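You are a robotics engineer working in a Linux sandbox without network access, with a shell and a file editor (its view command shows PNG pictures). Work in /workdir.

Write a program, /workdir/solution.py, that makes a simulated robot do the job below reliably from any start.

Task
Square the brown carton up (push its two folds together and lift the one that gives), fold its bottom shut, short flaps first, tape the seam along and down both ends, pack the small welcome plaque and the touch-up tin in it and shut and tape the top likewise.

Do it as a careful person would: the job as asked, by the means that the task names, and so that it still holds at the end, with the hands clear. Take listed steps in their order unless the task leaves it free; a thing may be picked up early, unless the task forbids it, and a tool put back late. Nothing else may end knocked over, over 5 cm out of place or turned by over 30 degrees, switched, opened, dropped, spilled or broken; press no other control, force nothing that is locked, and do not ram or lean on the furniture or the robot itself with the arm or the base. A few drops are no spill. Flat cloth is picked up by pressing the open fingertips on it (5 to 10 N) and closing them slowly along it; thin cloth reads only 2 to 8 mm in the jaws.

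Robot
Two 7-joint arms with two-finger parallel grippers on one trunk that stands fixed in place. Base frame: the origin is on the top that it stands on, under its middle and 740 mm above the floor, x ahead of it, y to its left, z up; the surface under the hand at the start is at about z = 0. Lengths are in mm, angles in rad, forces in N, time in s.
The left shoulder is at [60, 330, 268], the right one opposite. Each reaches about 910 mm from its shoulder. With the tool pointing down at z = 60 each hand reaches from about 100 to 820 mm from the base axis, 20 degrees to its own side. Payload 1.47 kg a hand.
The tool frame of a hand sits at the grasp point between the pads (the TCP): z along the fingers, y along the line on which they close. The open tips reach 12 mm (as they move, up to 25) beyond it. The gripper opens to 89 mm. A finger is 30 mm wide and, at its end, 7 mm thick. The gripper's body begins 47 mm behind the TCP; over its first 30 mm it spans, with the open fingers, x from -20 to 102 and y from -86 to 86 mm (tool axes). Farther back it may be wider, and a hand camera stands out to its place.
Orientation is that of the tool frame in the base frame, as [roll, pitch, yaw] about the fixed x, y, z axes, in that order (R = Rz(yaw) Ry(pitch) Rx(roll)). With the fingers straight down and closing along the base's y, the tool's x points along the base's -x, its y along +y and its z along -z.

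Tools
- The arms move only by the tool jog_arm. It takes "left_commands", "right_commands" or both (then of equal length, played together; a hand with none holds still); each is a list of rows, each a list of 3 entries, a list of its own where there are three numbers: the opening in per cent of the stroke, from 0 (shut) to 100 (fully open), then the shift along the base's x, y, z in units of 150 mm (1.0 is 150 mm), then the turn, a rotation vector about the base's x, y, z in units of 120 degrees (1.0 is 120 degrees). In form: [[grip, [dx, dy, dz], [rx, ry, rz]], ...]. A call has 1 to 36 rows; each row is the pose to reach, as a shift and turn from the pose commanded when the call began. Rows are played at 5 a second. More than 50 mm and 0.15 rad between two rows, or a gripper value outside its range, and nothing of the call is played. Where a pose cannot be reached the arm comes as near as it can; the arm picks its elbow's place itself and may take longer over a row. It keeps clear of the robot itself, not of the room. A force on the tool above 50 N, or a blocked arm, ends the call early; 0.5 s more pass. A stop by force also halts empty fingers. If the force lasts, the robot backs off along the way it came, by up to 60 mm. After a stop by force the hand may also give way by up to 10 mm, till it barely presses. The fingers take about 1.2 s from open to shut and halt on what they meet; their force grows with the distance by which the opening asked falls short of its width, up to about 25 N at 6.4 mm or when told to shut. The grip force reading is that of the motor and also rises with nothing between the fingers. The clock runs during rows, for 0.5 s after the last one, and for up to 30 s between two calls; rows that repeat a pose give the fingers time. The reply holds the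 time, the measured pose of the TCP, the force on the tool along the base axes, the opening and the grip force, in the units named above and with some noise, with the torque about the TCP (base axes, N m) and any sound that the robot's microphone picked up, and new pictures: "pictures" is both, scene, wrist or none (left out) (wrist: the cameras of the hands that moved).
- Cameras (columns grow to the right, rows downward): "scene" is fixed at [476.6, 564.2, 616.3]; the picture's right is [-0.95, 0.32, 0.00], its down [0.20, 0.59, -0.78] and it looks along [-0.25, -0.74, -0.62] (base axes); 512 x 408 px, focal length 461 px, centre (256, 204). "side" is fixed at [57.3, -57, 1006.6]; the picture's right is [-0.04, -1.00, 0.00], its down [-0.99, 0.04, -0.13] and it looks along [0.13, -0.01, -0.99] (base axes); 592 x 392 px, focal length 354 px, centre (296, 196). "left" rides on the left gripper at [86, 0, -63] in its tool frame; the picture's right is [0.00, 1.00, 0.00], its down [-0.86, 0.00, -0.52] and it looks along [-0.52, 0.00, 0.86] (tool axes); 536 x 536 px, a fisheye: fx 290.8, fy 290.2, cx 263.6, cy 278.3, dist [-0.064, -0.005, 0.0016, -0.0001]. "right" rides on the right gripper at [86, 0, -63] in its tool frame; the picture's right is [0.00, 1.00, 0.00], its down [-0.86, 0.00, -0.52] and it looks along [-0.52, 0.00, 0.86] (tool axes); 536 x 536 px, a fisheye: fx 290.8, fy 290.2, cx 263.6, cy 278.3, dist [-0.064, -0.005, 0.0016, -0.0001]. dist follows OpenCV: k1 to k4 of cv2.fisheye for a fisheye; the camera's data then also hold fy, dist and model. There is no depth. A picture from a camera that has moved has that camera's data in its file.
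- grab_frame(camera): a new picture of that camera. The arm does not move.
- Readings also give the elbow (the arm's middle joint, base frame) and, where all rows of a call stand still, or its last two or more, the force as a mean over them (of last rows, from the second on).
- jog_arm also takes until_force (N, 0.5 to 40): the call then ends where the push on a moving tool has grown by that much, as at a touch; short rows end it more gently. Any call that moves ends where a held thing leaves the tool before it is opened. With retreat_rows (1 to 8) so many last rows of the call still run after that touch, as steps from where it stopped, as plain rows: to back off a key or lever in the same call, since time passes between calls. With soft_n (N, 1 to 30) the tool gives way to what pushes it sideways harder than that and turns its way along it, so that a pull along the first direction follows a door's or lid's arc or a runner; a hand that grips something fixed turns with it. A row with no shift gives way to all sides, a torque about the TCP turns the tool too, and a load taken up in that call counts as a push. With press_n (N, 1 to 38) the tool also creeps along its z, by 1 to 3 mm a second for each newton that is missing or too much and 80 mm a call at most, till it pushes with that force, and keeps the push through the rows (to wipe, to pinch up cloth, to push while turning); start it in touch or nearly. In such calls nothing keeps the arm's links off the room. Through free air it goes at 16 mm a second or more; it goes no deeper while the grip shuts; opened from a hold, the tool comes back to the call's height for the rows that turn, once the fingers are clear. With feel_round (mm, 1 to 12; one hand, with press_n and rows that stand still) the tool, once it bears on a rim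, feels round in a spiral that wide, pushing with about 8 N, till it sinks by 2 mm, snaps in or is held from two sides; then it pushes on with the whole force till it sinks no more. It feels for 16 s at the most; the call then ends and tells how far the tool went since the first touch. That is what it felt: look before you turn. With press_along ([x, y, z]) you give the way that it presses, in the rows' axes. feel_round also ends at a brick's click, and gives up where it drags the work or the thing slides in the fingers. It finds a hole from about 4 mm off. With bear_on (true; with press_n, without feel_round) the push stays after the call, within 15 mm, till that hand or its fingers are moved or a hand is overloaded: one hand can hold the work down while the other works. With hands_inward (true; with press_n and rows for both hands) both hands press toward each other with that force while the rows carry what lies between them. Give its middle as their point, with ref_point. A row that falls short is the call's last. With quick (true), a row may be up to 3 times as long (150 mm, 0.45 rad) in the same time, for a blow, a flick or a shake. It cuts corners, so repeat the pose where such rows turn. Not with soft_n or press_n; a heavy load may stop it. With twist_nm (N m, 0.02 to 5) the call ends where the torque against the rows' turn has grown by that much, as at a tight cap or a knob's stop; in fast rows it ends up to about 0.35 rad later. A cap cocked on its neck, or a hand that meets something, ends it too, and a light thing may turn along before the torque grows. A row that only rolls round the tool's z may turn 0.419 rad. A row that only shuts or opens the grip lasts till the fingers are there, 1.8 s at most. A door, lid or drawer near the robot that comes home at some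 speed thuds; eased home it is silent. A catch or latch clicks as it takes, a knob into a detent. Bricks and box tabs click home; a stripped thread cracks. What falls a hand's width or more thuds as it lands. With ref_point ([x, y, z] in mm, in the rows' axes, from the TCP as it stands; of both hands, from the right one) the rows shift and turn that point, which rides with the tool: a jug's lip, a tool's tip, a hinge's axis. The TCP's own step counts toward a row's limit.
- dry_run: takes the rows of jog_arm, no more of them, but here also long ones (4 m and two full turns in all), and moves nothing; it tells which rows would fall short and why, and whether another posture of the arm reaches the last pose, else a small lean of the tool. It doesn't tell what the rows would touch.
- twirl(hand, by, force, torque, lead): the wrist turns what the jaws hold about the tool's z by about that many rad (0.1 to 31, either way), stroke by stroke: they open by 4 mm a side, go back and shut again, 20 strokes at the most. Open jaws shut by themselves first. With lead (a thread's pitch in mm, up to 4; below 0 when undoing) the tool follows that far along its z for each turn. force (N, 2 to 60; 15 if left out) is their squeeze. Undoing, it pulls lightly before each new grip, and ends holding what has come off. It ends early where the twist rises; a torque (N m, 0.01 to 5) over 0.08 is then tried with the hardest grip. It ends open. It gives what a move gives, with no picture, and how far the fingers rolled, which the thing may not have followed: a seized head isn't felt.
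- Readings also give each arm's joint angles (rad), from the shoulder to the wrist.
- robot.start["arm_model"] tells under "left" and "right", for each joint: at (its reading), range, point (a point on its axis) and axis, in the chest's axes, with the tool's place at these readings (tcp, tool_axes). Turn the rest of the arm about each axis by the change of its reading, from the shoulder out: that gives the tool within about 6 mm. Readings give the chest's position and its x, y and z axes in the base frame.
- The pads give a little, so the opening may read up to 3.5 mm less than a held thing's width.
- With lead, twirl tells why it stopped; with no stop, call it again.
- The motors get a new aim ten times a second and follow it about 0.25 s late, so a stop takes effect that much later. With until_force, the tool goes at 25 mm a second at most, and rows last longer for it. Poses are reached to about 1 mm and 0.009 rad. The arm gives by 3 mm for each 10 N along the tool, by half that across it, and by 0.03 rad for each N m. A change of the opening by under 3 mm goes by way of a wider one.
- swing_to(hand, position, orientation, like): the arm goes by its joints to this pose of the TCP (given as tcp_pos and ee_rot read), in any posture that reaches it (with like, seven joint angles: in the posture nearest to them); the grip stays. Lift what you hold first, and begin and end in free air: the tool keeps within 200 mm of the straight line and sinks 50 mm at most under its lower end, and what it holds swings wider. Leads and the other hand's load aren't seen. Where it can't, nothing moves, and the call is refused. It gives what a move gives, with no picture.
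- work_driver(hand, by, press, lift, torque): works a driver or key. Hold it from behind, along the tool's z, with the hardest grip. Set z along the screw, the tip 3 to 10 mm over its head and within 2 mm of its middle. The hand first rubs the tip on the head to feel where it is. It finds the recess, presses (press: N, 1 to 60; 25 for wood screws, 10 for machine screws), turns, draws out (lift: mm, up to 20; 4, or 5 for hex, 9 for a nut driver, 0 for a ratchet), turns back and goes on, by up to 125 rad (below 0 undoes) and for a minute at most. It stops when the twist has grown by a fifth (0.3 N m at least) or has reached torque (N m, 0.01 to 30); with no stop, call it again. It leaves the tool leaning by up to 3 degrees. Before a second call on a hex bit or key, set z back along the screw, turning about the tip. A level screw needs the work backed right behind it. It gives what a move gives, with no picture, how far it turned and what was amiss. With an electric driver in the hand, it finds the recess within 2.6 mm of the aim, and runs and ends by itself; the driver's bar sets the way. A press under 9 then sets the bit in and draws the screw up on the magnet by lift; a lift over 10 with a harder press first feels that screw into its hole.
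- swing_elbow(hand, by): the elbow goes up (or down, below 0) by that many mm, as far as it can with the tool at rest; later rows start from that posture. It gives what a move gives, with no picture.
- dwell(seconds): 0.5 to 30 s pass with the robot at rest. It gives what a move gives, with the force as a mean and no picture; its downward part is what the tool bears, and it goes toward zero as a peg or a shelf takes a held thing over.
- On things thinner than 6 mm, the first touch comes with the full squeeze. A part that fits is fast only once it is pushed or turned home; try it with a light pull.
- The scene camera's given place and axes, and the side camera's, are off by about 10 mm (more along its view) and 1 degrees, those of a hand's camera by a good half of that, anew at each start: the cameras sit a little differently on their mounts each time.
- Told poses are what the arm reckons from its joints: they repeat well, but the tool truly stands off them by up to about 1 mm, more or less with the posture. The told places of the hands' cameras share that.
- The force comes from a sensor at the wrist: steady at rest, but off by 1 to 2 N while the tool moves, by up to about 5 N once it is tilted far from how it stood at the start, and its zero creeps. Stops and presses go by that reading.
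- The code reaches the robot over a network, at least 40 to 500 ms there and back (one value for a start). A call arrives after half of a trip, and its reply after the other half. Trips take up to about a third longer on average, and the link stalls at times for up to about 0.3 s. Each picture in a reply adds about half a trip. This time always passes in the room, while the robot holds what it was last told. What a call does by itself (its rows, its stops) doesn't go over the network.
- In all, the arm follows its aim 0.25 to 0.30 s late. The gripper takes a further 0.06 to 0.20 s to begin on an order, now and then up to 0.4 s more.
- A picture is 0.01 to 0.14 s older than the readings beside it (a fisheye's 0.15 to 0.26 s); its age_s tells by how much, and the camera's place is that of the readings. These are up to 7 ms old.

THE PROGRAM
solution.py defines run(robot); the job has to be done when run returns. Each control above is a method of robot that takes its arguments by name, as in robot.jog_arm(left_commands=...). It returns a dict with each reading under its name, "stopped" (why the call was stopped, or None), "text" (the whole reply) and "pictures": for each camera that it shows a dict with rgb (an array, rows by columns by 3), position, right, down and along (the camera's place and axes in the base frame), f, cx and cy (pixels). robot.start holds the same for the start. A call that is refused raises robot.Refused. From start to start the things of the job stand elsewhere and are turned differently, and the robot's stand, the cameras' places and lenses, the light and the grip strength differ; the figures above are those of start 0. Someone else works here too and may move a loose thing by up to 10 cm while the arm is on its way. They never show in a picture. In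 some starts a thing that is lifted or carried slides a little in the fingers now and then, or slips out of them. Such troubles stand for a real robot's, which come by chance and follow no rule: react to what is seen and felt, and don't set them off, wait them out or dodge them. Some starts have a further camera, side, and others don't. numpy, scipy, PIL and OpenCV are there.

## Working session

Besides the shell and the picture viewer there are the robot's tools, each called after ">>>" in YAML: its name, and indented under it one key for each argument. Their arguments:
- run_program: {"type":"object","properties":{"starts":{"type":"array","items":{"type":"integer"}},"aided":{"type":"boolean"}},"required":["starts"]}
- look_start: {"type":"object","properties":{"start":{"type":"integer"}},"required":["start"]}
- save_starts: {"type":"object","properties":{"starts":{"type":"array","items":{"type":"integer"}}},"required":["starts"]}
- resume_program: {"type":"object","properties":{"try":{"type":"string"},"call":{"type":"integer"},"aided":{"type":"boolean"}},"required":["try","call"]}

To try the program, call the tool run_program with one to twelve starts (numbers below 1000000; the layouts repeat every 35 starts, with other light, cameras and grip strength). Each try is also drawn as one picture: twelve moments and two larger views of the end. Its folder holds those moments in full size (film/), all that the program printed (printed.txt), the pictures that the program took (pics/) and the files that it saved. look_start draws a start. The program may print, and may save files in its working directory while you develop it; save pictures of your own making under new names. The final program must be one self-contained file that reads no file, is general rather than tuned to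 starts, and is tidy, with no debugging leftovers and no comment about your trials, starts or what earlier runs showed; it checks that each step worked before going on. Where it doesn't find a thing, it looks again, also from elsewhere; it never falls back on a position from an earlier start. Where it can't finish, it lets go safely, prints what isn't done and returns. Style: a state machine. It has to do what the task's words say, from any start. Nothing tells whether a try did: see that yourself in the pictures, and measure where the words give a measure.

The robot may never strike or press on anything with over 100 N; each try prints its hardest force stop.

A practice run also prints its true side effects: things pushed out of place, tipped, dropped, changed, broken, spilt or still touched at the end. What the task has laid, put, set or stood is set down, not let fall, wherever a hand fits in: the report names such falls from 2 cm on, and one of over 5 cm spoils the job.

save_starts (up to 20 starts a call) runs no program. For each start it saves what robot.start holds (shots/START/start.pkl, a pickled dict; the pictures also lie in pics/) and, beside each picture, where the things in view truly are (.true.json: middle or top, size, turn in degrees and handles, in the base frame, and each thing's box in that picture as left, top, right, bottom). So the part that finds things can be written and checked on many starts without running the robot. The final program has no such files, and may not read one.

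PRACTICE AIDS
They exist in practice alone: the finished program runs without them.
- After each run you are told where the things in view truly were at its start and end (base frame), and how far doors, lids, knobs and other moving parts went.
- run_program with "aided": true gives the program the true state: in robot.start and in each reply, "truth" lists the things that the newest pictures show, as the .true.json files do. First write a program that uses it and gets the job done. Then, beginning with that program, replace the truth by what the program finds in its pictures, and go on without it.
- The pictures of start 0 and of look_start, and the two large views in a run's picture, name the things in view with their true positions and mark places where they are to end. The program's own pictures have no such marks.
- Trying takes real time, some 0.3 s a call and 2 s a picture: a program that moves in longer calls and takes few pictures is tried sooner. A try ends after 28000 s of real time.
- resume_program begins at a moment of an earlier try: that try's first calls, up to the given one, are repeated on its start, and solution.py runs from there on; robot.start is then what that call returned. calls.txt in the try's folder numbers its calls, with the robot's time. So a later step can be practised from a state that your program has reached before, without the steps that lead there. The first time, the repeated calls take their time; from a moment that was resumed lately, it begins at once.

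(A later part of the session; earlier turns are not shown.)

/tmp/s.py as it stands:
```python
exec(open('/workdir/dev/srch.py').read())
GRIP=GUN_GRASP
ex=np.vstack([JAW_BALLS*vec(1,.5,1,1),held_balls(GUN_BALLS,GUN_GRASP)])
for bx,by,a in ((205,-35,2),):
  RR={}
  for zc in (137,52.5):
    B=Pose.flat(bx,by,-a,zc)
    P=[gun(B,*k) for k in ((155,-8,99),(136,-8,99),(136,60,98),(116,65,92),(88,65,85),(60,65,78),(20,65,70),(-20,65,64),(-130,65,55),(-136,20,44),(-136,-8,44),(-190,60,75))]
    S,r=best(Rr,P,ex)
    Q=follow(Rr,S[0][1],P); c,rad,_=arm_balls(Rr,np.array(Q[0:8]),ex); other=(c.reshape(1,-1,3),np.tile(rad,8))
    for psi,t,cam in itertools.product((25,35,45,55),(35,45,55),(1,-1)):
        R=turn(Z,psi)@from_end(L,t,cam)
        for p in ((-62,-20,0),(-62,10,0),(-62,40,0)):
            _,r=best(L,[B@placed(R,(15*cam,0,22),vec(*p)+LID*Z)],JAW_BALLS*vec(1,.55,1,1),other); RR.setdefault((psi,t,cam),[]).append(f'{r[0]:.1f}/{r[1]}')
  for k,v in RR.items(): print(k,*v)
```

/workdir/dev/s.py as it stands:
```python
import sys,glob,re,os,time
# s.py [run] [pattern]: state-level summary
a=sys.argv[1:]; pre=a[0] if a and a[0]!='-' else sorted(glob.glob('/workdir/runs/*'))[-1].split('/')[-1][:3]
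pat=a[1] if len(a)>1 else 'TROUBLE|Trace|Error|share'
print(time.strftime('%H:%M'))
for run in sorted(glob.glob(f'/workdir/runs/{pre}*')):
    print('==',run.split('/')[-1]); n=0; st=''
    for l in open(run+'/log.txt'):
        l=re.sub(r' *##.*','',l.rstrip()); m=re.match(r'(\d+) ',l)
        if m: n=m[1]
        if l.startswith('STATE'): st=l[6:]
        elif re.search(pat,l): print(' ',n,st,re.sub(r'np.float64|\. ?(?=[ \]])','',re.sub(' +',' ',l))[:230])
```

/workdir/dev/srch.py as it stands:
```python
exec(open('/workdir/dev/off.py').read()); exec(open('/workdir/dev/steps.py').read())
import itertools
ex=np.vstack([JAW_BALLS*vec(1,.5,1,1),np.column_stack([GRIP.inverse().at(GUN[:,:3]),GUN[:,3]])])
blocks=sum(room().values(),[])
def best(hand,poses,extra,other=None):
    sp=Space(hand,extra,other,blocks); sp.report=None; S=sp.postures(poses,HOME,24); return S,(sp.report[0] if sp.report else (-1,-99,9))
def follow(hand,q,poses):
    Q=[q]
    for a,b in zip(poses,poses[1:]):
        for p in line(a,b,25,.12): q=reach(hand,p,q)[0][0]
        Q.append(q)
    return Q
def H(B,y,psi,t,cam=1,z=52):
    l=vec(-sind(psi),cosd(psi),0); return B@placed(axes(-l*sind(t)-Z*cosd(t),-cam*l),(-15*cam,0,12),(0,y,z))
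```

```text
truly, at the start (base frame, mm): brown carton middle [210.0, -229.0, 2.0], turned -88.0 degrees; small welcome plaque middle [252.0, 171.0, 10.0], turned -17.0 degrees; brown carton inside top [165.0, -230.0, 89.0], turned -88.0 degrees; touch-up tin middle [85.0, 82.0, 23.0], turned 21.0 degrees; carton leaflet middle [535.0, -193.0, 133.0], turned -90.0 degrees; brown carton left top flap middle [299.0, -191.0, 9.0], turned to 0.0 degrees (shut 90.0, open 0.0); brown carton back top flap middle [308.0, -396.0, 12.0], turned to 0.0 degrees (shut 90.0, open 0.0); brown carton front top flap middle [304.0, -226.0, 2.0], turned to 0.0 degrees (shut 90.0, open 0.0); red tape gun middle [188.0, -590.0, 29.0], turned 2.0 degrees; brown carton left wall middle [209.0, -194.0, 9.0], turned to 2.0 degrees (shut 90.0, open 0.0); brown carton back wall middle [215.0, -399.0, 12.0], turned to 178.0 degrees (shut 90.0, open 0.0); brown carton right bottom flap middle [126.0, -436.0, 5.0], turned to -0.0 degrees (shut 90.0, open 0.0); brown carton back bottom flap middle [121.0, -401.0, 12.0], turned to 0.0 degrees (shut 90.0, open 0.0); brown carton left bottom flap middle [119.0, -196.0, 9.0], turned to 0.0 degrees (shut 90.0, open 0.0)
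truly, at the end (base frame, mm): brown carton middle [293.0, -41.0, 52.0], turned -92.0 degrees; small welcome plaque middle [152.0, -30.0, 17.0], turned -91.0 degrees; touch-up tin middle [211.0, -31.0, 27.0], turned -72.0 degrees; brown carton right top flap middle [203.0, -116.0, 99.0], turned to 89.9 degrees (shut 90.0, open 0.0); brown carton front top flap middle [249.0, -39.0, 103.0], turned to 89.9 degrees (shut 90.0, open 0.0); brown carton left top flap middle [209.0, 41.0, 99.0], turned to 89.9 degrees (shut 90.0, open 0.0); brown carton back top flap middle [162.0, -36.0, 103.0], turned to 90.1 degrees (shut 90.0, open 0.0); brown carton right wall middle [201.0, -160.0, 52.0], turned to 89.9 degrees (shut 90.0, open 0.0); brown carton left wall middle [210.0, 84.0, 52.0], turned to 89.9 degrees (shut 90.0, open 0.0); brown carton back wall middle [119.0, -35.0, 52.0], turned to 90.1 degrees (shut 90.0, open 0.0); brown carton right bottom flap middle [203.0, -116.0, 5.0], turned to 89.8 degrees (shut 90.0, open 0.0); brown carton left bottom flap middle [209.0, 41.0, 5.0], turned to 89.8 degrees (shut 90.0, open 0.0); brown carton front bottom flap middle [249.0, -39.0, 2.0], turned to 90.0 degrees (shut 90.0, open 0.0); carton leaflet middle [535.0, -193.0, 133.0], turned -90.0 degrees; brown carton back bottom flap middle [162.0, -36.0, 2.0], turned to 90.0 degrees (shut 90.0, open 0.0)
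truly, parts that move: brown carton left top flap turns from 90 (shut) to 0 (open) degrees: 0 at the start, -0.3 to 136.3 on the way, 89.9 at the end; brown carton back top flap turns from 90 (shut) to 0 (open) degrees: 0 at the start, 0 to 90.3 on the way, 90.1 at the end; brown carton front top flap turns from 90 (shut) to 0 (open) degrees: 0 at the start, 0 to 90.3 on the way, 89.9 at the end; brown carton left wall turns from 90 (shut) to 0 (open) degrees: 2 at the start, 2 to 108.8 on the way, 89.9 at the end; brown carton back wall turns from 90 (shut) to 0 (open) degrees: 178 at the start, 71.2 to 178 on the way, 90.1 at the end; brown carton right bottom flap turns from 90 (shut) to 0 (open) degrees: -0 at the start, -0 to 151.1 on the way, 89.8 at the end; brown carton back bottom flap turns from 90 (shut) to 0 (open) degrees: 0 at the start, -2.6 to 90.3 on the way, 90 at the end; brown carton left bottom flap turns from 90 (shut) to 0 (open) degrees: 0 at the start, 0 to 142.6 on the way, 89.8 at the end
pack_tin (top): the fingers do not get round the tin
The carton is packed and taped.

start 1081: the program ran to its end; ended at 1217 s after 598 calls; force stops 0; side effects: none; picture: runs/055_start1081/film.png
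truly, at the start (base frame, mm): brown carton middle [180.0, -55.0, 2.0], turned -60.0 degrees; small welcome plaque middle [260.0, 265.0, 10.0], turned -72.0 degrees; brown carton inside top [141.0, -77.0, 89.0], turned -60.0 degrees; touch-up tin middle [162.0, 187.0, 23.0], turned 89.0 degrees; carton leaflet middle [579.0, -24.0, 133.0], turned -79.0 degrees; brown carton back top flap middle [347.0, -153.0, 12.0], turned to 0.0 degrees (shut 90.0, open 0.0); brown carton back wall middle [266.0, -201.0, 12.0], turned to 178.0 degrees (shut 90.0, open 0.0); brown carton front top flap middle [261.0, -7.0, 2.0], turned to 0.0 degrees (shut 90.0, open 0.0); brown carton left top flap middle [239.0, 21.0, 9.0], turned to 0.0 degrees (shut 90.0, open 0.0); brown carton back bottom flap middle [185.0, -249.0, 12.0], turned to 0.0 degrees (shut 90.0, open 0.0); brown carton left wall middle [162.0, -24.0, 9.0], turned to 2.0 degrees (shut 90.0, open 0.0); brown carton front bottom flap middle [99.0, -102.0, 2.0], turned to 0.0 degrees (shut 90.0, open 0.0)
truly, at the end (base frame, mm): brown carton middle [292.0, -41.0, 52.0], turned -92.0 degrees; small welcome plaque middle [152.0, -24.0, 17.0], turned -95.0 degrees; brown carton inside top [205.0, -37.0, 8.0], turned -92.0 degrees; touch-up tin middle [210.0, -48.0, 27.0], turned 133.0 degrees; brown carton right top flap middle [202.0, -116.0, 99.0], turned to 90.0 degrees (shut 90.0, open 0.0); brown carton front top flap middle [248.0, -39.0, 103.0], turned to 90.2 degrees (shut 90.0, open 0.0); brown carton left top flap middle [208.0, 42.0, 99.0], turned to 90.0 degrees (shut 90.0, open 0.0); brown carton back top flap middle [161.0, -35.0, 103.0], turned to 90.3 degrees (shut 90.0, open 0.0); brown carton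 right wall middle [200.0, -159.0, 52.0], turned to 90.0 degrees (shut 90.0, open 0.0); brown carton left wall middle [210.0, 85.0, 52.0], turned to 90.0 degrees (shut 90.0, open 0.0); brown carton back wall middle [118.0, -33.0, 52.0], turned to 90.0 degrees (shut 90.0, open 0.0); brown carton left bottom flap middle [208.0, 42.0, 5.0], turned to 89.8 degrees (shut 90.0, open 0.0); brown carton front bottom flap middle [248.0, -39.0, 2.0], turned to 90.0 degrees (shut 90.0, open 0.0); brown carton back bottom flap middle [161.0, -35.0, 2.0], turned to 90.0 degrees (shut 90.0, open 0.0)
truly, parts that move: brown carton back top flap turns from 90 (shut) to 0 (open) degrees: 0 at the start, 0 to 90.3 on the way, 90.3 at the end; brown carton back wall turns from 90 (shut) to 0 (open) degrees: 178 at the start, 70.9 to 178 on the way, 90 at the end; brown carton front top flap turns from 90 (shut) to 0 (open) degrees: 0 at the start, 0 to 90.3 on the way, 90.2 at the end; brown carton left top flap turns from 90 (shut) to 0 (open) degrees: 0 at the start, 0 to 134.4 on the way, 90 at the end; brown carton back bottom flap turns from 90 (shut) to 0 (open) degrees: 0 at the start, -1.5 to 90.3 on the way, 90 at the end; brown carton left wall turns from 90 (shut) to 0 (open) degrees: 2 at the start, 2 to 109.1 on the way, 90 at the end; brown carton front bottom flap turns from 90 (shut) to 0 (open) degrees: 0 at the start, -1.2 to 90.3 on the way, 90 at the end; brown carton left bottom flap turns from 90 (shut) to 0 (open) degrees: 0 at the start, 0 to 144.6 on the way, 89.8 at the end
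centre_carton (bottom): the flat carton does not follow the hands
centre_carton (bottom): the flat carton does not follow the hands
centre_carton (bottom): the flat carton does not follow the hands
The carton is packed and taped.

start 1082: the program ran to its end; ended at 884 s after 458 calls; force stops 0; side effects: door plaque on the floor; door plaque was dropped, not set down; small welcome plaque was let fall 76 cm into its place; picture: runs/055_start1082/film.png
truly, at the start (base frame, mm): brown carton middle [148.0, -137.0, 2.0], turned -90.0 degrees; small welcome plaque middle [241.0, 195.0, 10.0], turned -109.0 degrees; brown carton inside top [103.0, -137.0, 89.0], turned -90.0 degrees; touch-up tin middle [50.0, 180.0, 23.0], turned -87.0 degrees; carton leaflet middle [488.0, -222.0, 133.0], turned -90.0 degrees; brown carton back top flap middle [242.0, -307.0, 12.0], turned to 0.0 degrees (shut 90.0, open 0.0); brown carton front top flap middle [242.0, -137.0, 2.0], turned to 0.0 degrees (shut 90.0, open 0.0); brown carton left top flap middle [238.0, -102.0, 9.0], turned to 0.0 degrees (shut 90.0, open 0.0); brown carton back wall middle [148.0, -307.0, 12.0], turned to 178.0 degrees (shut 90.0, open 0.0); brown carton left wall middle [148.0, -102.0, 9.0], turned to 2.0 degrees (shut 90.0, open 0.0)
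truly, at the end (base frame, mm): brown carton middle [332.0, 0.0, 52.0], turned -90.0 degrees; small welcome plaque middle [459.0, 543.0, -730.0], turned 140.0 degrees; brown carton inside top [245.0, 0.0, 8.0], turned -90.0 degrees; touch-up tin middle [400.0, 212.0, 23.0], turned -42.0 degrees; carton leaflet middle [488.0, -222.0, 133.0], turned -90.0 degrees; brown carton right top flap middle [245.0, -122.0, 143.0], turned to 0.0 degrees (shut 90.0, open 0.0); brown carton left top flap middle [245.0, 122.0, 143.0], turned to 0.0 degrees (shut 90.0, open 0.0); red tape gun middle [153.0, -535.0, 29.0], turned 7.0 degrees; brown carton right wall middle [244.0, -122.0, 53.0], turned to 90.2 degrees (shut 90.0, open 0.0); brown carton left wall middle [245.0, 122.0, 53.0], turned to 90.2 degrees (shut 90.0, open 0.0); brown carton front top flap middle [332.0, 0.0, 146.0], turned to 0.3 degrees (shut 90.0, open 0.0)
truly, parts that move: brown carton back top flap turns from 90 (shut) to 0 (open) degrees: 0 at the start, 0 to 1.9 on the way, 1 at the end; brown carton front top flap turns from 90 (shut) to 0 (open) degrees: 0 at the start, -0.4 to 2 on the way, 0.3 at the end; brown carton left top flap turns from 90 (shut) to 0 (open) degrees: 0 at the start, 0 to 0 on the way, 0 at the end; brown carton back wall turns from 90 (shut) to 0 (open) degrees: 178 at the start, 70.8 to 178 on the way, 89.8 at the end; brown carton left wall turns from 90 (shut) to 0 (open) degrees: 2 at the start, 2 to 109.2 on the way, 90.2 at the end; brown carton left bottom flap turns from 90 (shut) to 0 (open) degrees: 0 at the start, 0 to 142.2 on the way, 89.8 at the end; brown carton front bottom flap turns from 90 (shut) to 0 (open) degrees: 0 at the start, -1.5 to 90.3 on the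 way, 90.1 at the end; brown carton back bottom flap turns from 90 (shut) to 0 (open) degrees: 0 at the start, -2.4 to 90.3 on the way, 89.8 at the end
pack_plaque (top): the left arm was stopped on its way
pack_plaque (top): the plaque is not to be seen
pack_plaque (top): the plaque is not to be seen
pack_plaque (top): the plaque is not to be seen
pack_plaque (top): the plaque is not to be seen
pack_plaque (top): the plaque is not to be seen
Not done: pack the plaque, pack the tin, fold the top shut, tape the top

start 1083: the program ran to its end; ended at 957 s after 454 calls; force stops 0; side effects: none; picture: runs/055_start1083/film.png
truly, at the start (base frame, mm): brown carton middle [168.0, -151.0, 2.0], turned -93.0 degrees; small welcome plaque middle [145.0, 100.0, 10.0], turned -174.0 degrees; brown carton inside top [123.0, -149.0, 89.0], turned -93.0 degrees; touch-up tin middle [279.0, 278.0, 23.0], turned 97.0 degrees; carton leaflet middle [493.0, -98.0, 133.0], turned -106.0 degrees; brown carton back top flap middle [254.0, -325.0, 12.0], turned to 0.0 degrees (shut 90.0, open 0.0); brown carton left top flap middle [259.0, -120.0, 9.0], turned to 0.0 degrees (shut 90.0, open 0.0); brown carton front top flap middle [262.0, -155.0, 2.0], turned to 0.0 degrees (shut 90.0, open 0.0); brown carton back wall middle [160.0, -321.0, 12.0], turned to 178.0 degrees (shut 90.0, open 0.0); brown carton left wall middle [170.0, -116.0, 9.0], turned to 2.0 degrees (shut 90.0, open 0.0); red tape gun middle [125.0, -513.0, 29.0], turned 1.0 degrees
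truly, at the end (base frame, mm): brown carton middle [291.0, -41.0, 52.0], turned -92.0 degrees; small welcome plaque middle [151.0, -27.0, 17.0], turned 87.0 degrees; brown carton inside top [204.0, -38.0, 8.0], turned -92.0 degrees; touch-up tin middle [210.0, -46.0, 27.0], turned 95.0 degrees; brown carton right top flap middle [202.0, -116.0, 99.0], turned to 89.9 degrees (shut 90.0, open 0.0); brown carton front top flap middle [248.0, -39.0, 103.0], turned to 89.8 degrees (shut 90.0, open 0.0); brown carton left top flap middle [207.0, 41.0, 99.0], turned to 89.9 degrees (shut 90.0, open 0.0); brown carton back top flap middle [161.0, -36.0, 103.0], turned to 90.2 degrees (shut 90.0, open 0.0); brown carton right wall middle [200.0, -159.0, 52.0], turned to 90.0 degrees (shut 90.0, open 0.0); brown carton left wall middle [209.0, 84.0, 52.0], turned to 90.0 degrees (shut 90.0, open 0.0); brown carton back wall middle [118.0, -34.0, 52.0], turned to 90.0 degrees (shut 90.0, open 0.0); carton leaflet middle [493.0, -98.0, 133.0], turned -106.0 degrees; brown carton left bottom flap middle [207.0, 41.0, 5.0], turned to 89.8 degrees (shut 90.0, open 0.0); brown carton front bottom flap middle [248.0, -39.0, 2.0], turned to 90.0 degrees (shut 90.0, open 0.0); brown carton back bottom flap middle [161.0, -36.0, 2.0], turned to 90.0 degrees (shut 90.0, open 0.0)
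truly, parts that move: brown carton back top flap turns from 90 (shut) to 0 (open) degrees: 0 at the start, -0.1 to 90.3 on the way, 90.2 at the end; brown carton left top flap turns from 90 (shut) to 0 (open) degrees: 0 at the start, 0 to 135.2 on the way, 89.9 at the end; brown carton front top flap turns from 90 (shut) to 0 (open) degrees: 0 at the start, -0.1 to 90.3 on the way, 89.8 at the end; brown carton back wall turns from 90 (shut) to 0 (open) degrees: 178 at the start, 70.8 to 178 on the way, 90 at the end; brown carton left wall turns from 90 (shut) to 0 (open) degrees: 2 at the start, 2 to 109.2 on the way, 90 at the end; brown carton left bottom flap turns from 90 (shut) to 0 (open) degrees: 0 at the start, 0 to 143.3 on the way, 89.8 at the end; brown carton front bottom flap turns from 90 (shut) to 0 (open) degrees: 0 at the start, -1.1 to 90.3 on the way, 90 at the end; brown carton back bottom flap turns from 90 (shut) to 0 (open) degrees: 0 at the start, -1.8 to 90.3 on the way, 90 at the end
The carton is packed and taped.

start 1084: the program ran to its end; ended at 928 s after 466 calls; force stops 0; side effects: none; picture: runs/055_start1084/film.png
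truly, at the start (base frame, mm): brown carton middle [148.0, -137.0, 2.0], turned -90.0 degrees; small welcome plaque middle [205.0, 185.0, 10.0], turned -103.0 degrees; brown carton inside top [103.0, -137.0, 89.0], turned -90.0 degrees; touch-up tin middle [104.0, 62.0, 23.0], turned 171.0 degrees; carton leaflet middle [488.0, -222.0, 133.0], turned -90.0 degrees; brown carton back top flap middle [242.0, -307.0, 12.0], turned to 0.0 degrees (shut 90.0, open 0.0); red tape gun middle [168.0, -582.0, 29.0], turned 0.0 degrees; brown carton left top flap middle [238.0, -102.0, 9.0], turned to 0.0 degrees (shut 90.0, open 0.0); brown carton back wall middle [148.0, -307.0, 12.0], turned to 178.0 degrees (shut 90.0, open 0.0); brown carton front top flap middle [242.0, -137.0, 2.0], turned to 0.0 degrees (shut 90.0, open 0.0)
truly, at the end (base frame, mm): brown carton middle [292.0, -39.0, 52.0], turned -92.0 degrees; small welcome plaque middle [151.0, -25.0, 17.0], turned -95.0 degrees; brown carton inside top [205.0, -36.0, 8.0], turned -92.0 degrees; touch-up tin middle [209.0, -46.0, 27.0], turned -146.0 degrees; brown carton right top flap middle [202.0, -115.0, 99.0], turned to 89.9 degrees (shut 90.0, open 0.0); brown carton front top flap middle [248.0, -38.0, 103.0], turned to 89.8 degrees (shut 90.0, open 0.0); brown carton left top flap middle [208.0, 43.0, 99.0], turned to 89.9 degrees (shut 90.0, open 0.0); brown carton back top flap middle [161.0, -34.0, 103.0], turned to 90.1 degrees (shut 90.0, open 0.0); brown carton right wall middle [200.0, -158.0, 52.0], turned to 90.1 degrees (shut 90.0, open 0.0); brown carton left wall middle [209.0, 86.0, 52.0], turned to 90.1 degrees (shut 90.0, open 0.0); carton leaflet middle [488.0, -222.0, 133.0],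 turned -90.0 degrees; brown carton back wall middle [118.0, -33.0, 52.0], turned to 89.9 degrees (shut 90.0, open 0.0); brown carton left bottom flap middle [208.0, 43.0, 5.0], turned to 89.8 degrees (shut 90.0, open 0.0); brown carton front bottom flap middle [248.0, -38.0, 2.0], turned to 90.0 degrees (shut 90.0, open 0.0); brown carton back bottom flap middle [161.0, -34.0, 2.0], turned to 90.0 degrees (shut 90.0, open 0.0)
truly, parts that move: brown carton back top flap turns from 90 (shut) to 0 (open) degrees: 0 at the start, 0 to 90.3 on the way, 90.1 at the end; brown carton left top flap turns from 90 (shut) to 0 (open) degrees: 0 at the start, 0 to 135.4 on the way, 89.9 at the end; brown carton back wall turns from 90 (shut) to 0 (open) degrees: 178 at the start, 70.8 to 178 on the way, 89.9 at the end; brown carton front top flap turns from 90 (shut) to 0 (open) degrees: 0 at the start, 0 to 90.3 on the way, 89.8 at the end; brown carton left wall turns from 90 (shut) to 0 (open) degrees: 2 at the start, 2 to 109.2 on the way, 90.1 at the end; brown carton left bottom flap turns from 90 (shut) to 0 (open) degrees: 0 at the start, 0 to 145.4 on the way, 89.8 at the end; brown carton front bottom flap turns from 90 (shut) to 0 (open) degrees: 0 at the start, -1.5 to 90.3 on the way, 90 at the end; brown carton back bottom flap turns from 90 (shut) to 0 (open) degrees: 0 at the start, -2.2 to 90.3 on the way, 90 at the end
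The carton is packed and taped.

start 1101: the program ran to its end; ended at 1123 s after 580 calls; force stops 0; side effects: none; picture: runs/055_start1101/film.png
truly, at the start (base frame, mm): brown carton middle [136.0, 77.0, 2.0], turned 76.0 degrees; small welcome plaque middle [243.0, -167.0, 10.0], turned 5.0 degrees; brown carton inside top [179.0, 66.0, 89.0], turned 76.0 degrees; touch-up tin middle [72.0, -166.0, 23.0], turned -110.0 degrees; brown carton back bottom flap middle [267.0, 220.0, 12.0], turned to 0.0 degrees (shut 90.0, open 0.0); brown carton right bottom flap middle [271.0, 255.0, 5.0], turned to -0.0 degrees (shut 90.0, open 0.0); brown carton front bottom flap middle [227.0, 54.0, 2.0], turned to 0.0 degrees (shut 90.0, open 0.0); brown carton back wall middle [176.0, 242.0, 12.0], turned to 178.0 degrees (shut 90.0, open 0.0); brown carton right wall middle [184.0, 276.0, 5.0], turned to 2.0 degrees (shut 90.0, open 0.0); brown carton left bottom flap middle [215.0, 21.0, 9.0], turned to 0.0 degrees (shut 90.0, open 0.0)
truly, at the end (base frame, mm): brown carton middle [117.0, -32.0, 52.0], turned 88.0 degrees; small welcome plaque middle [153.0, -21.0, 17.0], turned 83.0 degrees; brown carton inside top [204.0, -35.0, 8.0], turned 88.0 degrees; touch-up tin middle [209.0, -45.0, 27.0], turned 69.0 degrees; brown carton left top flap middle [201.0, -114.0, 99.0], turned to 89.9 degrees (shut 90.0, open 0.0); brown carton back top flap middle [248.0, -37.0, 103.0], turned to 89.9 degrees (shut 90.0, open 0.0); brown carton right top flap middle [207.0, 43.0, 99.0], turned to 89.9 degrees (shut 90.0, open 0.0); brown carton front top flap middle [160.0, -34.0, 103.0], turned to 90.1 degrees (shut 90.0, open 0.0); brown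 carton left wall middle [199.0, -157.0, 52.0], turned to 90.1 degrees (shut 90.0, open 0.0); brown carton right wall middle [209.0, 86.0, 52.0], turned to 90.1 degrees (shut 90.0, open 0.0); brown carton back wall middle [291.0, -39.0, 52.0], turned to 89.9 degrees (shut 90.0, open 0.0); brown carton left bottom flap middle [201.0, -114.0, 5.0], turned to 89.8 degrees (shut 90.0, open 0.0); brown carton back bottom flap middle [248.0, -37.0, 2.0], turned to 90.0 degrees (shut 90.0, open 0.0); brown carton front bottom flap middle [160.0, -34.0, 2.0], turned to 90.0 degrees (shut 90.0, open 0.0)
truly, parts that move: brown carton back bottom flap turns from 90 (shut) to 0 (open) degrees: 0 at the start, -1.5 to 90.3 on the way, 90 at the end; brown carton right bottom flap turns from 90 (shut) to 0 (open) degrees: -0 at the start, -0 to 144.1 on the way, 89.8 at the end; brown carton front bottom flap turns from 90 (shut) to 0 (open) degrees: 0 at the start, -1.3 to 90.3 on the way, 90 at the end; brown carton back wall turns from 90 (shut) to 0 (open) degrees: 178 at the start, 71.2 to 178 on the way, 89.9 at the end; brown carton right wall turns from 90 (shut) to 0 (open) degrees: 2 at the start, 2 to 108.8 on the way, 90.1 at the end; brown carton left bottom flap turns from 90 (shut) to 0 (open) degrees: 0 at the start, 0 to 149.3 on the way, 89.8 at the end; brown carton left wall turns from 90 (shut) to 0 (open) degrees: 2 at the start, 2 to 108.8 on the way, 90.1 at the end; brown carton back top flap turns from 90 (shut) to 0 (open) degrees: 0 at the start, -0.4 to 90.3 on the way, 89.9 at the end
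The carton is packed and taped.
```

```bash
cd /workdir && rm -rf /tmp/src_055 && cp -r src /tmp/src_055 && python3 dev/s.py 055 'TROUBLE|DEVIATES|ROWS|REFUSED|share' | cut -c1-220 | head -90
```

```text
22:50
== 055_start1074
  218 tape tack share 1.0
  256 inspect_tape tape shares [(1.0), (1.0), (1.0)]
  431 tape tack share 1.0
  472 inspect_tape tape shares [(1.0), (1.0), (1.0)]
== 055_start1075
  40 clear_bench TROUBLE the fingers do not get round the tin
  224 tape tack share 1.0
  266 inspect_tape tape shares [(1.0), (1.0), (1.0)]
  442 tape tack share 1.0
  480 inspect_tape tape shares [(1.0), (1.0), (1.0)]
== 055_start1076
  203 tape tack share 1.0
  228 tape TROUBLE the roller does not meet the carton
  239 tape tack share 1.0
  268 tape TROUBLE the tape gun is not to be seen
  276 tape tack share 1.0
  305 tape TROUBLE the tape gun is not to be seen
  313 tape tack share 1.0
  342 tape TROUBLE the tape gun is not to be seen
  350 tape tack share 1.0
  379 tape TROUBLE the tape gun is not to be seen
  387 tape tack share 1.0
  416 tape TROUBLE the tape gun is not to be seen
== 055_start1077
  236 tape tack share 1.0
  273 return_gun DEVIATES right [-0.38 -0.14 0.54 1.64 0.15 1.94 -0.81] [-0.57 -0.03 0.91 1.61 0.23 1.69 -1.08] [-0.26 -0.02 0.61 1.62 0.22 1.69 -1.07]
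  274 return_gun 274 swing_to REFUSED it found no way there; nothing moved
  274 return_gun ROWS right [-0.26 -0.02 0.61 1.62 0.22 1.69 -1.07] [-1.36 -0.41 1.57 1.43 0.68 1.83 -1.27]
  274 return_gun DEVIATES right [-0.26 -0.02 0.61 1.62 0.22 1.69 -1.07] [-1.36 -0.41 1.57 1.43 0.68 1.83 -1.27] [-0.11 0.09 0.73 1.48 0.23 1.64 -0.95]
  306 inspect_tape tape shares [(1.0), (1.0), (1.0)]
  521 tape tack share 1.0
  579 inspect_tape tape shares [(1.0), (1.0), (1.0)]
== 055_start1078
  207 tape tack share 1.0
  245 inspect_tape tape shares [(1.0), (1.0), (1.0)]
  421 tape tack share 1.0
  456 inspect_tape tape shares [(1.0), (1.0), (1.0)]
== 055_start1079
  204 tape tack share 1.0
  244 inspect_tape tape shares [(1.0), (1.0), (1.0)]
  418 tape tack share 1.0
  457 inspect_tape tape shares [(1.0), (1.0), (1.0)]
== 055_start1080
  206 tape tack share 1.0
  242 inspect_tape tape shares [(1.0), (1.0), (1.0)]
  319 pack_tin TROUBLE the fingers do not get round the tin
  442 tape tack share 1.0
  480 inspect_tape tape shares [(1.0), (1.0), (1.0)]
== 055_start1081
  93 centre_carton TROUBLE the flat carton does not follow the hands
  144 centre_carton TROUBLE the flat carton does not follow the hands
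  192 centre_carton TROUBLE the flat carton does not follow the hands
  343 tape tack share 1.0
  381 inspect_tape tape shares [(1.0), (1.0), (1.0)]
  557 tape tack share 1.0
  598 inspect_tape tape shares [(1.0), (1.0), (1.0)]
== 055_start1082
  207 tape tack share 1.0
  247 inspect_tape tape shares [(1.0), (1.0), (1.0)]
  294 pack_plaque TROUBLE the left arm was stopped on its way
  326 pack_plaque TROUBLE the plaque is not to be seen
  359 pack_plaque TROUBLE the plaque is not to be seen
  392 pack_plaque TROUBLE the plaque is not to be seen
  425 pack_plaque TROUBLE the plaque is not to be seen
  458 pack_plaque TROUBLE the plaque is not to be seen
== 055_start1083
  201 tape tack share 1.0
  240 inspect_tape tape shares [(1.0), (1.0), (1.0)]
  416 tape tack share 1.0
  454 inspect_tape tape shares [(1.0), (1.0), (1.0)]
== 055_start1084
  206 tape tack share 1.0
  248 inspect_tape tape shares [(1.0), (1.0), (1.0)]
  427 tape tack share 1.0
  466 inspect_tape tape shares [(1.0), (1.0), (1.0)]
== 055_start1101
  239 tape tack share 1.0
  305 inspect_tape tape shares [(1.0), (1.0), (1.0)]
  520 tape tack share 1.0
  580 inspect_tape tape shares [(1.0), (1.0), (1.0)]
```

```bash
cd /workdir && cat src/30_rig.py src/58_things.py
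```

```text
# ---------------------------------------------------------------- moving the robot

class Rig:
    """The robot's controls in terms of poses, with what has to be kept clear of."""

    def __init__(self, robot):
        self.robot, self.reply = robot, robot.start
        self.aim = {hand: self.pose(hand) for hand in HANDS}
        self.grip = {hand: min(100.0, self.width(hand) / 0.888) for hand in HANDS}
        self.load = {hand: np.zeros((0, 4)) for hand in HANDS}
        self.mounts = {hand: np.zeros(6) for hand in HANDS}
        self.blocks = {}
        self.sounds = []
        self.random = np.random.default_rng(1)

    def note(self, reply):
        self.reply = reply
        for told in reply["text"].splitlines():
            if told.startswith("heard:"):
                self.sounds += [sound.strip() for sound in told[6:].split(",")]

    def pose(self, hand):
        R = Rotation.from_euler("xyz", self.reply[hand + "_ee_rot"]).as_matrix()
        return Pose(self.reply[hand + "_tcp_pos"], R)

    def joints(self, hand):
        return vec(*self.reply[hand + "_joint angles"])

    def width(self, hand):
        return self.reply[hand + "_gripper_width"]

    def force(self, hand):
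        return vec(*self.reply.get(hand + "_mean force", self.reply[hand + "_force"]))

    def picture(self, camera):
        balls = [POSTS]
        for hand in HANDS:
            centres, radii, _ = arm_balls(hand, self.joints(hand), self.tool_balls(hand))
            balls.append(np.delete(np.column_stack([centres[0], radii]), [len(BALLS) - 2, len(BALLS) - 1], 0))
        return View(self.robot.grab_frame(camera=camera)["pictures"][camera], self.mounts[camera], np.vstack(balls))

    def look(self, *hands):
        self.rest()
        return [self.picture(hand) for hand in hands]

    def look_from(self, poses):
        self.travel_both({hand: [pose] for hand, pose in poses.items()})
        return self.look(*poses)

    def tool_balls(self, hand):
        jaws = JAW_BALLS * vec(1, 0.3 + 0.007 * self.grip[hand], 1, 1)
        return np.vstack([jaws, self.load[hand]])

    def space(self, hand, ignore=(), alone=False):
        other = OTHER[hand]
        centres, radii, _ = arm_balls(other, self.joints(other), self.tool_balls(other))
        blocks = [block for name, some in self.blocks.items() if name not in ignore for block in some]
        return Space(hand, self.tool_balls(hand), None if alone else (centres, radii), blocks)

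    def merely_let_go(self):
        """Whether the last call ended only because an empty hand left what it was touching."""
        return any(f"({hand} hand): the held thing left" in self.reply["text"] and not len(self.load[hand])
                   for hand in HANDS)

    def jog(self, paths, **options):
        """One call with a row for each pose; tells whether the hands got to the last."""
        starts = dict(self.aim)
        rows = {hand + "_commands": [[float(self.grip[hand]), ((pose.p - starts[hand].p) / 150).tolist(),
                                      (rotvec(pose.R @ starts[hand].R.T) / np.radians(120)).tolist()]
                                     for pose in path] for hand, path in paths.items()}
        self.note(self.robot.jog_arm(**rows, **options))
        self.aim.update({hand: path[-1] for hand, path in paths.items()})
        astray = [hand for hand in HANDS if self.reply["stopped"]
                  or np.any(np.array(self.aim[hand].gap(self.pose(hand))) > (16, 0.12))]
        for hand in astray:
            self.aim[hand] = now = self.pose(hand)
            if hand in paths and "on the row's line" in self.reply["text"]:
                way = [pose for a, b in zip([starts[hand]] + paths[hand], paths[hand])
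                       for pose in line(a, b, 0.3, 0.003)]
                self.aim[hand] = min(way, key=lambda pose: np.dot(pose.gap(now), (1, 20)))
        return not astray

    def play(self, paths, grips=None, **options):
        """Plays equally long lists of poses, one a hand; tells whether they ran to their end."""
        self.grip.update(grips or {})
        while all(paths.values()):
            lead = max(len(line(self.aim[hand], path[0], 45, 0.145)) for hand, path in paths.items())
            paths = {hand: [self.aim[hand].toward(path[0], k / lead) for k in range(1, lead)] + path
                     for hand, path in paths.items()}
            played = 36
            if not self.jog({hand: path[:played] for hand, path in paths.items()}, **options):
                if not self.merely_let_go():
                    return False
                row = re.search(r"in row (\d+)", self.reply["text"])
                played = int(row[1]) - 1 if row else min(36, *map(len, paths.values())) - 1
            paths = {hand: path[played:] for hand, path in paths.items()}
        return True

    def move(self, hand, *poses, step=35.0, grip=None, **options):
        """One hand goes straight from pose to pose."""
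        path = [self.aim[hand]]
        for pose in poses:
            path += line(path[-1], pose, step)
        return self.play({hand: path[1:]}, None if grip is None else {hand: grip}, **options)

    def move_both(self, poses, step=35.0, grips=None, **options):
        count = max(len(line(self.aim[hand], pose, step)) for hand, pose in poses.items())
        return self.play({hand: [self.aim[hand].toward(pose, k / count) for k in range(1, count + 1)]
                          for hand, pose in poses.items()}, grips, **options)

    def shift(self, hand, by, **options):
        return self.move(hand, self.aim[hand].shifted(by), **options)

    def set_grip(self, hand, opening):
        self.play({hand: [self.aim[hand]]}, {hand: opening})

    def set_grips(self, left, right):
        if (left, right) != (self.grip[LEFT], self.grip[RIGHT]):
            self.move_both(self.aim, grips={LEFT: left, RIGHT: right})

    def bear(self, hand, along, force, zero, farthest=14):
        """Edges on until the hand pushes with this force; tells whether it does."""
        gone = 0
        for _ in range(10):
            lack = force + (self.force(hand) - zero) @ along
            if abs(lack) < 0.15 * force:
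                return True
            step = np.clip(lack / 3, -5, 5)
            gone += step
            if gone > farthest:
                break
            self.shift(hand, step * along, step=2.5)
        return False

    def rest(self, seconds=0.5):
        self.note(self.robot.dwell(seconds=seconds))

    def swing(self, hand, q):
        """Goes straight in the joints to posture q; tells whether the arm took that posture.
        With the tool upturned or over the elbow, swing_to would choose another one: rows go there."""
        start = self.joints(hand)  # DEV
        pose, elbow = tool_pose(hand, q), link_frames(hand, q)[0][0, 3]
        if pose.R[2, 2] < 0.275 and pose.p[2] < elbow[2] - 20:
            with contextlib.suppress(self.robot.Refused):
                self.note(self.robot.swing_to(hand=hand, position=pose.p.tolist(), like=q.tolist(),
                                              orientation=Rotation.from_matrix(pose.R).as_euler("xyz").tolist()))
                self.aim[hand] = pose
                if self.reply["stopped"]:
                    self.aim = {either: self.pose(either) for either in HANDS}
                    need(self.merely_let_go(), f"the {hand} arm was stopped on its way")
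        if self.aim[hand] is not pose:
            log("ROWS", hand, start, q)  # DEV
            rest = [tool_pose(hand, posture) for posture in np.linspace(self.joints(hand), q, 7)[1:]]
            need(self.move(hand, *rest) or not self.reply["stopped"], f"the {hand} arm was stopped on its way")
        log("DEVIATES", hand, start, q, self.joints(hand)) if np.abs(self.joints(hand) - q).max() > 0.15 else 0  # DEV
        return np.abs(self.joints(hand) - q).max() < 0.3

    def reaches(self, hand, course, ignore):
        return bool(self.space(hand, ignore, alone=True).postures(course, self.joints(hand), 50))

    def travel(self, hand, *courses, ignore=(), alone=False, beside=None):
        """Goes by a free way to the first pose of one of the courses, in a posture that suits
        its later poses. Earlier courses are preferred. Gives the number of the one taken."""
        along, space, now = self.space(hand, ignore, alone), self.space(hand), self.joints(hand)
        if len(courses[0]) == 1 and np.all(np.array(self.aim[hand].gap(courses[0][0])) < (12, 0.05)):
            return 0
        for seeds in (40 + 60 // len(courses), 240):
            choices = []
            for number, course in enumerate(courses):
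                found = [(merit - 0.04 * number, number, q) for merit, q in along.postures(course, now, seeds, beside)]
                choices += [choice for choice in found if space.clearance(choice[2])[0] > -5][:3]
                if choices and max(choice[0] for choice in choices) > 3.4 - 0.06 * number:
                    break
            for _, number, q in sorted(choices, key=lambda choice: -choice[0])[:6]:
                way = space.way(self.joints(hand), q, self.random)
                if way and all(self.swing(hand, stop) for stop in way):
                    return number
        raise NoWay(f"the {hand} arm finds no way to {courses[0][0].p.round()}")

    def travel_both(self, courses, ignore=()):
        """Each hand goes to the first pose of its course; one that finds no way lets the other go first."""
        def go(hand):
            self.travel(hand, courses[hand], ignore=ignore, alone=True, beside=courses.get(OTHER[hand]))

        first, *second = courses
        try:
            go(first)
        except NoWay:
            second.append(first)
        for hand in second:
            go(hand)


# ---------------------------------------------------------------- picking and placing
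# A loose thing's frame: origin on the table under its middle (the gun: its handle), x along it.

WIDTH = {PLAQUE: 52, TIN: 51, GUN: 23}
OUTLINE = {PLAQUE: [((-100, -26, 0), (100, 26, 19))], TIN: [((-26, -26, 0), (26, 26, 46))],
           GUN: [((-65, -13, 0), (75, 13, 46)), ((73, -29, 0), (185, 83, 60)), ((185, -48, 0), (250, 30, 58))],
           CARTON: [((-137, -290, 0), (137, 120, 14))]}
HULL = {PLAQUE: np.array([(x, 0, 10, 28) for x in (-80, -40, 40, 80)], float),
        TIN: np.array([(0, 0, 23, 33)], float),
        GUN: np.array([(-45, 0, 29, 18), (-10, 0, 29, 18), (55, 0, 29, 18), (195, -15, 29, 32), (232, -28, 29, 30)]
                      + [(129 + 31 * cosd(a), 27 + 31 * sind(a), 29, 34) for a in range(0, 360, 60)])}
HOVER = 100 * Z


def from_above(height, yaw=0, offset=0, lean=0):
    """A grasp with the fingertips at this height."""
    R = turn(Z, yaw) @ turn(Y, lean) @ axes(-Z, X)
    return placed(R, (0, 0, 22), (offset, 0, height + 15 * abs(sind(lean))))


def descent(target):
    return [target.shifted(HOVER), target]


def opening(name, spare):
    return (WIDTH[name] + spare) / 0.888


def holds(rig, hand, name):
    return abs(rig.width(hand) - WIDTH[name]) < 6


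def grip_thing(rig, hand, name, target):
    """From above the thing, goes down and grips it."""
    down = rig.move(hand, target.shifted(HOVER), target.shifted(65 * Z)) and rig.move(hand, target, until_force=9)
    if down:
        rig.set_grip(hand, 0)
        if holds(rig, hand, name):
            return
        rig.set_grip(hand, 100)
    rig.shift(hand, HOVER, step=15)
    raise Trouble(f"the fingers do not get round the {name}")


def lift_thing(rig, hand, name, grasp):
    rig.blocks.pop(name, None)
    rig.load[hand] = np.column_stack([grasp.inverse().at(HULL[name][:, :3]), HULL[name][:, 3]])
    rig.shift(hand, HOVER, step=15)
    need(holds(rig, hand, name), f"the {name} has slipped out of the hand")


def lower(rig, hand, target, start):
    """Lowers the held thing until it is borne; gives how far above the target that was.
    One that hangs askew in the fingers touches early, and is pressed level."""
    rig.move(hand, target.shifted(start * Z), step=20)
    for force in (4, 9):
        rig.move(hand, target.shifted(-4 * Z), step=4, until_force=force)
        early = rig.pose(hand).p[2] - target.p[2]
        if early < 7:
            break
    return early


def let_go(rig, hand, name, spare=20):
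    rig.set_grip(hand, opening(name, spare))
    rig.load[hand] = np.zeros((0, 4))


def put_down(rig, hand, name, grasp, goals):
    """Sets the held thing on the table at the first goal that can be reached; gives that goal."""
    goal = goals[rig.travel(hand, *[descent(goal @ grasp) for goal in goals])]
    need(holds(rig, hand, name), f"the {name} has slipped out of the hand")
    lower(rig, hand, goal @ grasp, 70)
    need(holds(rig, hand, name), f"the {name} has slipped out of the hand")
    let_go(rig, hand, name)
    rig.shift(hand, HOVER, step=20)
    return goal
```

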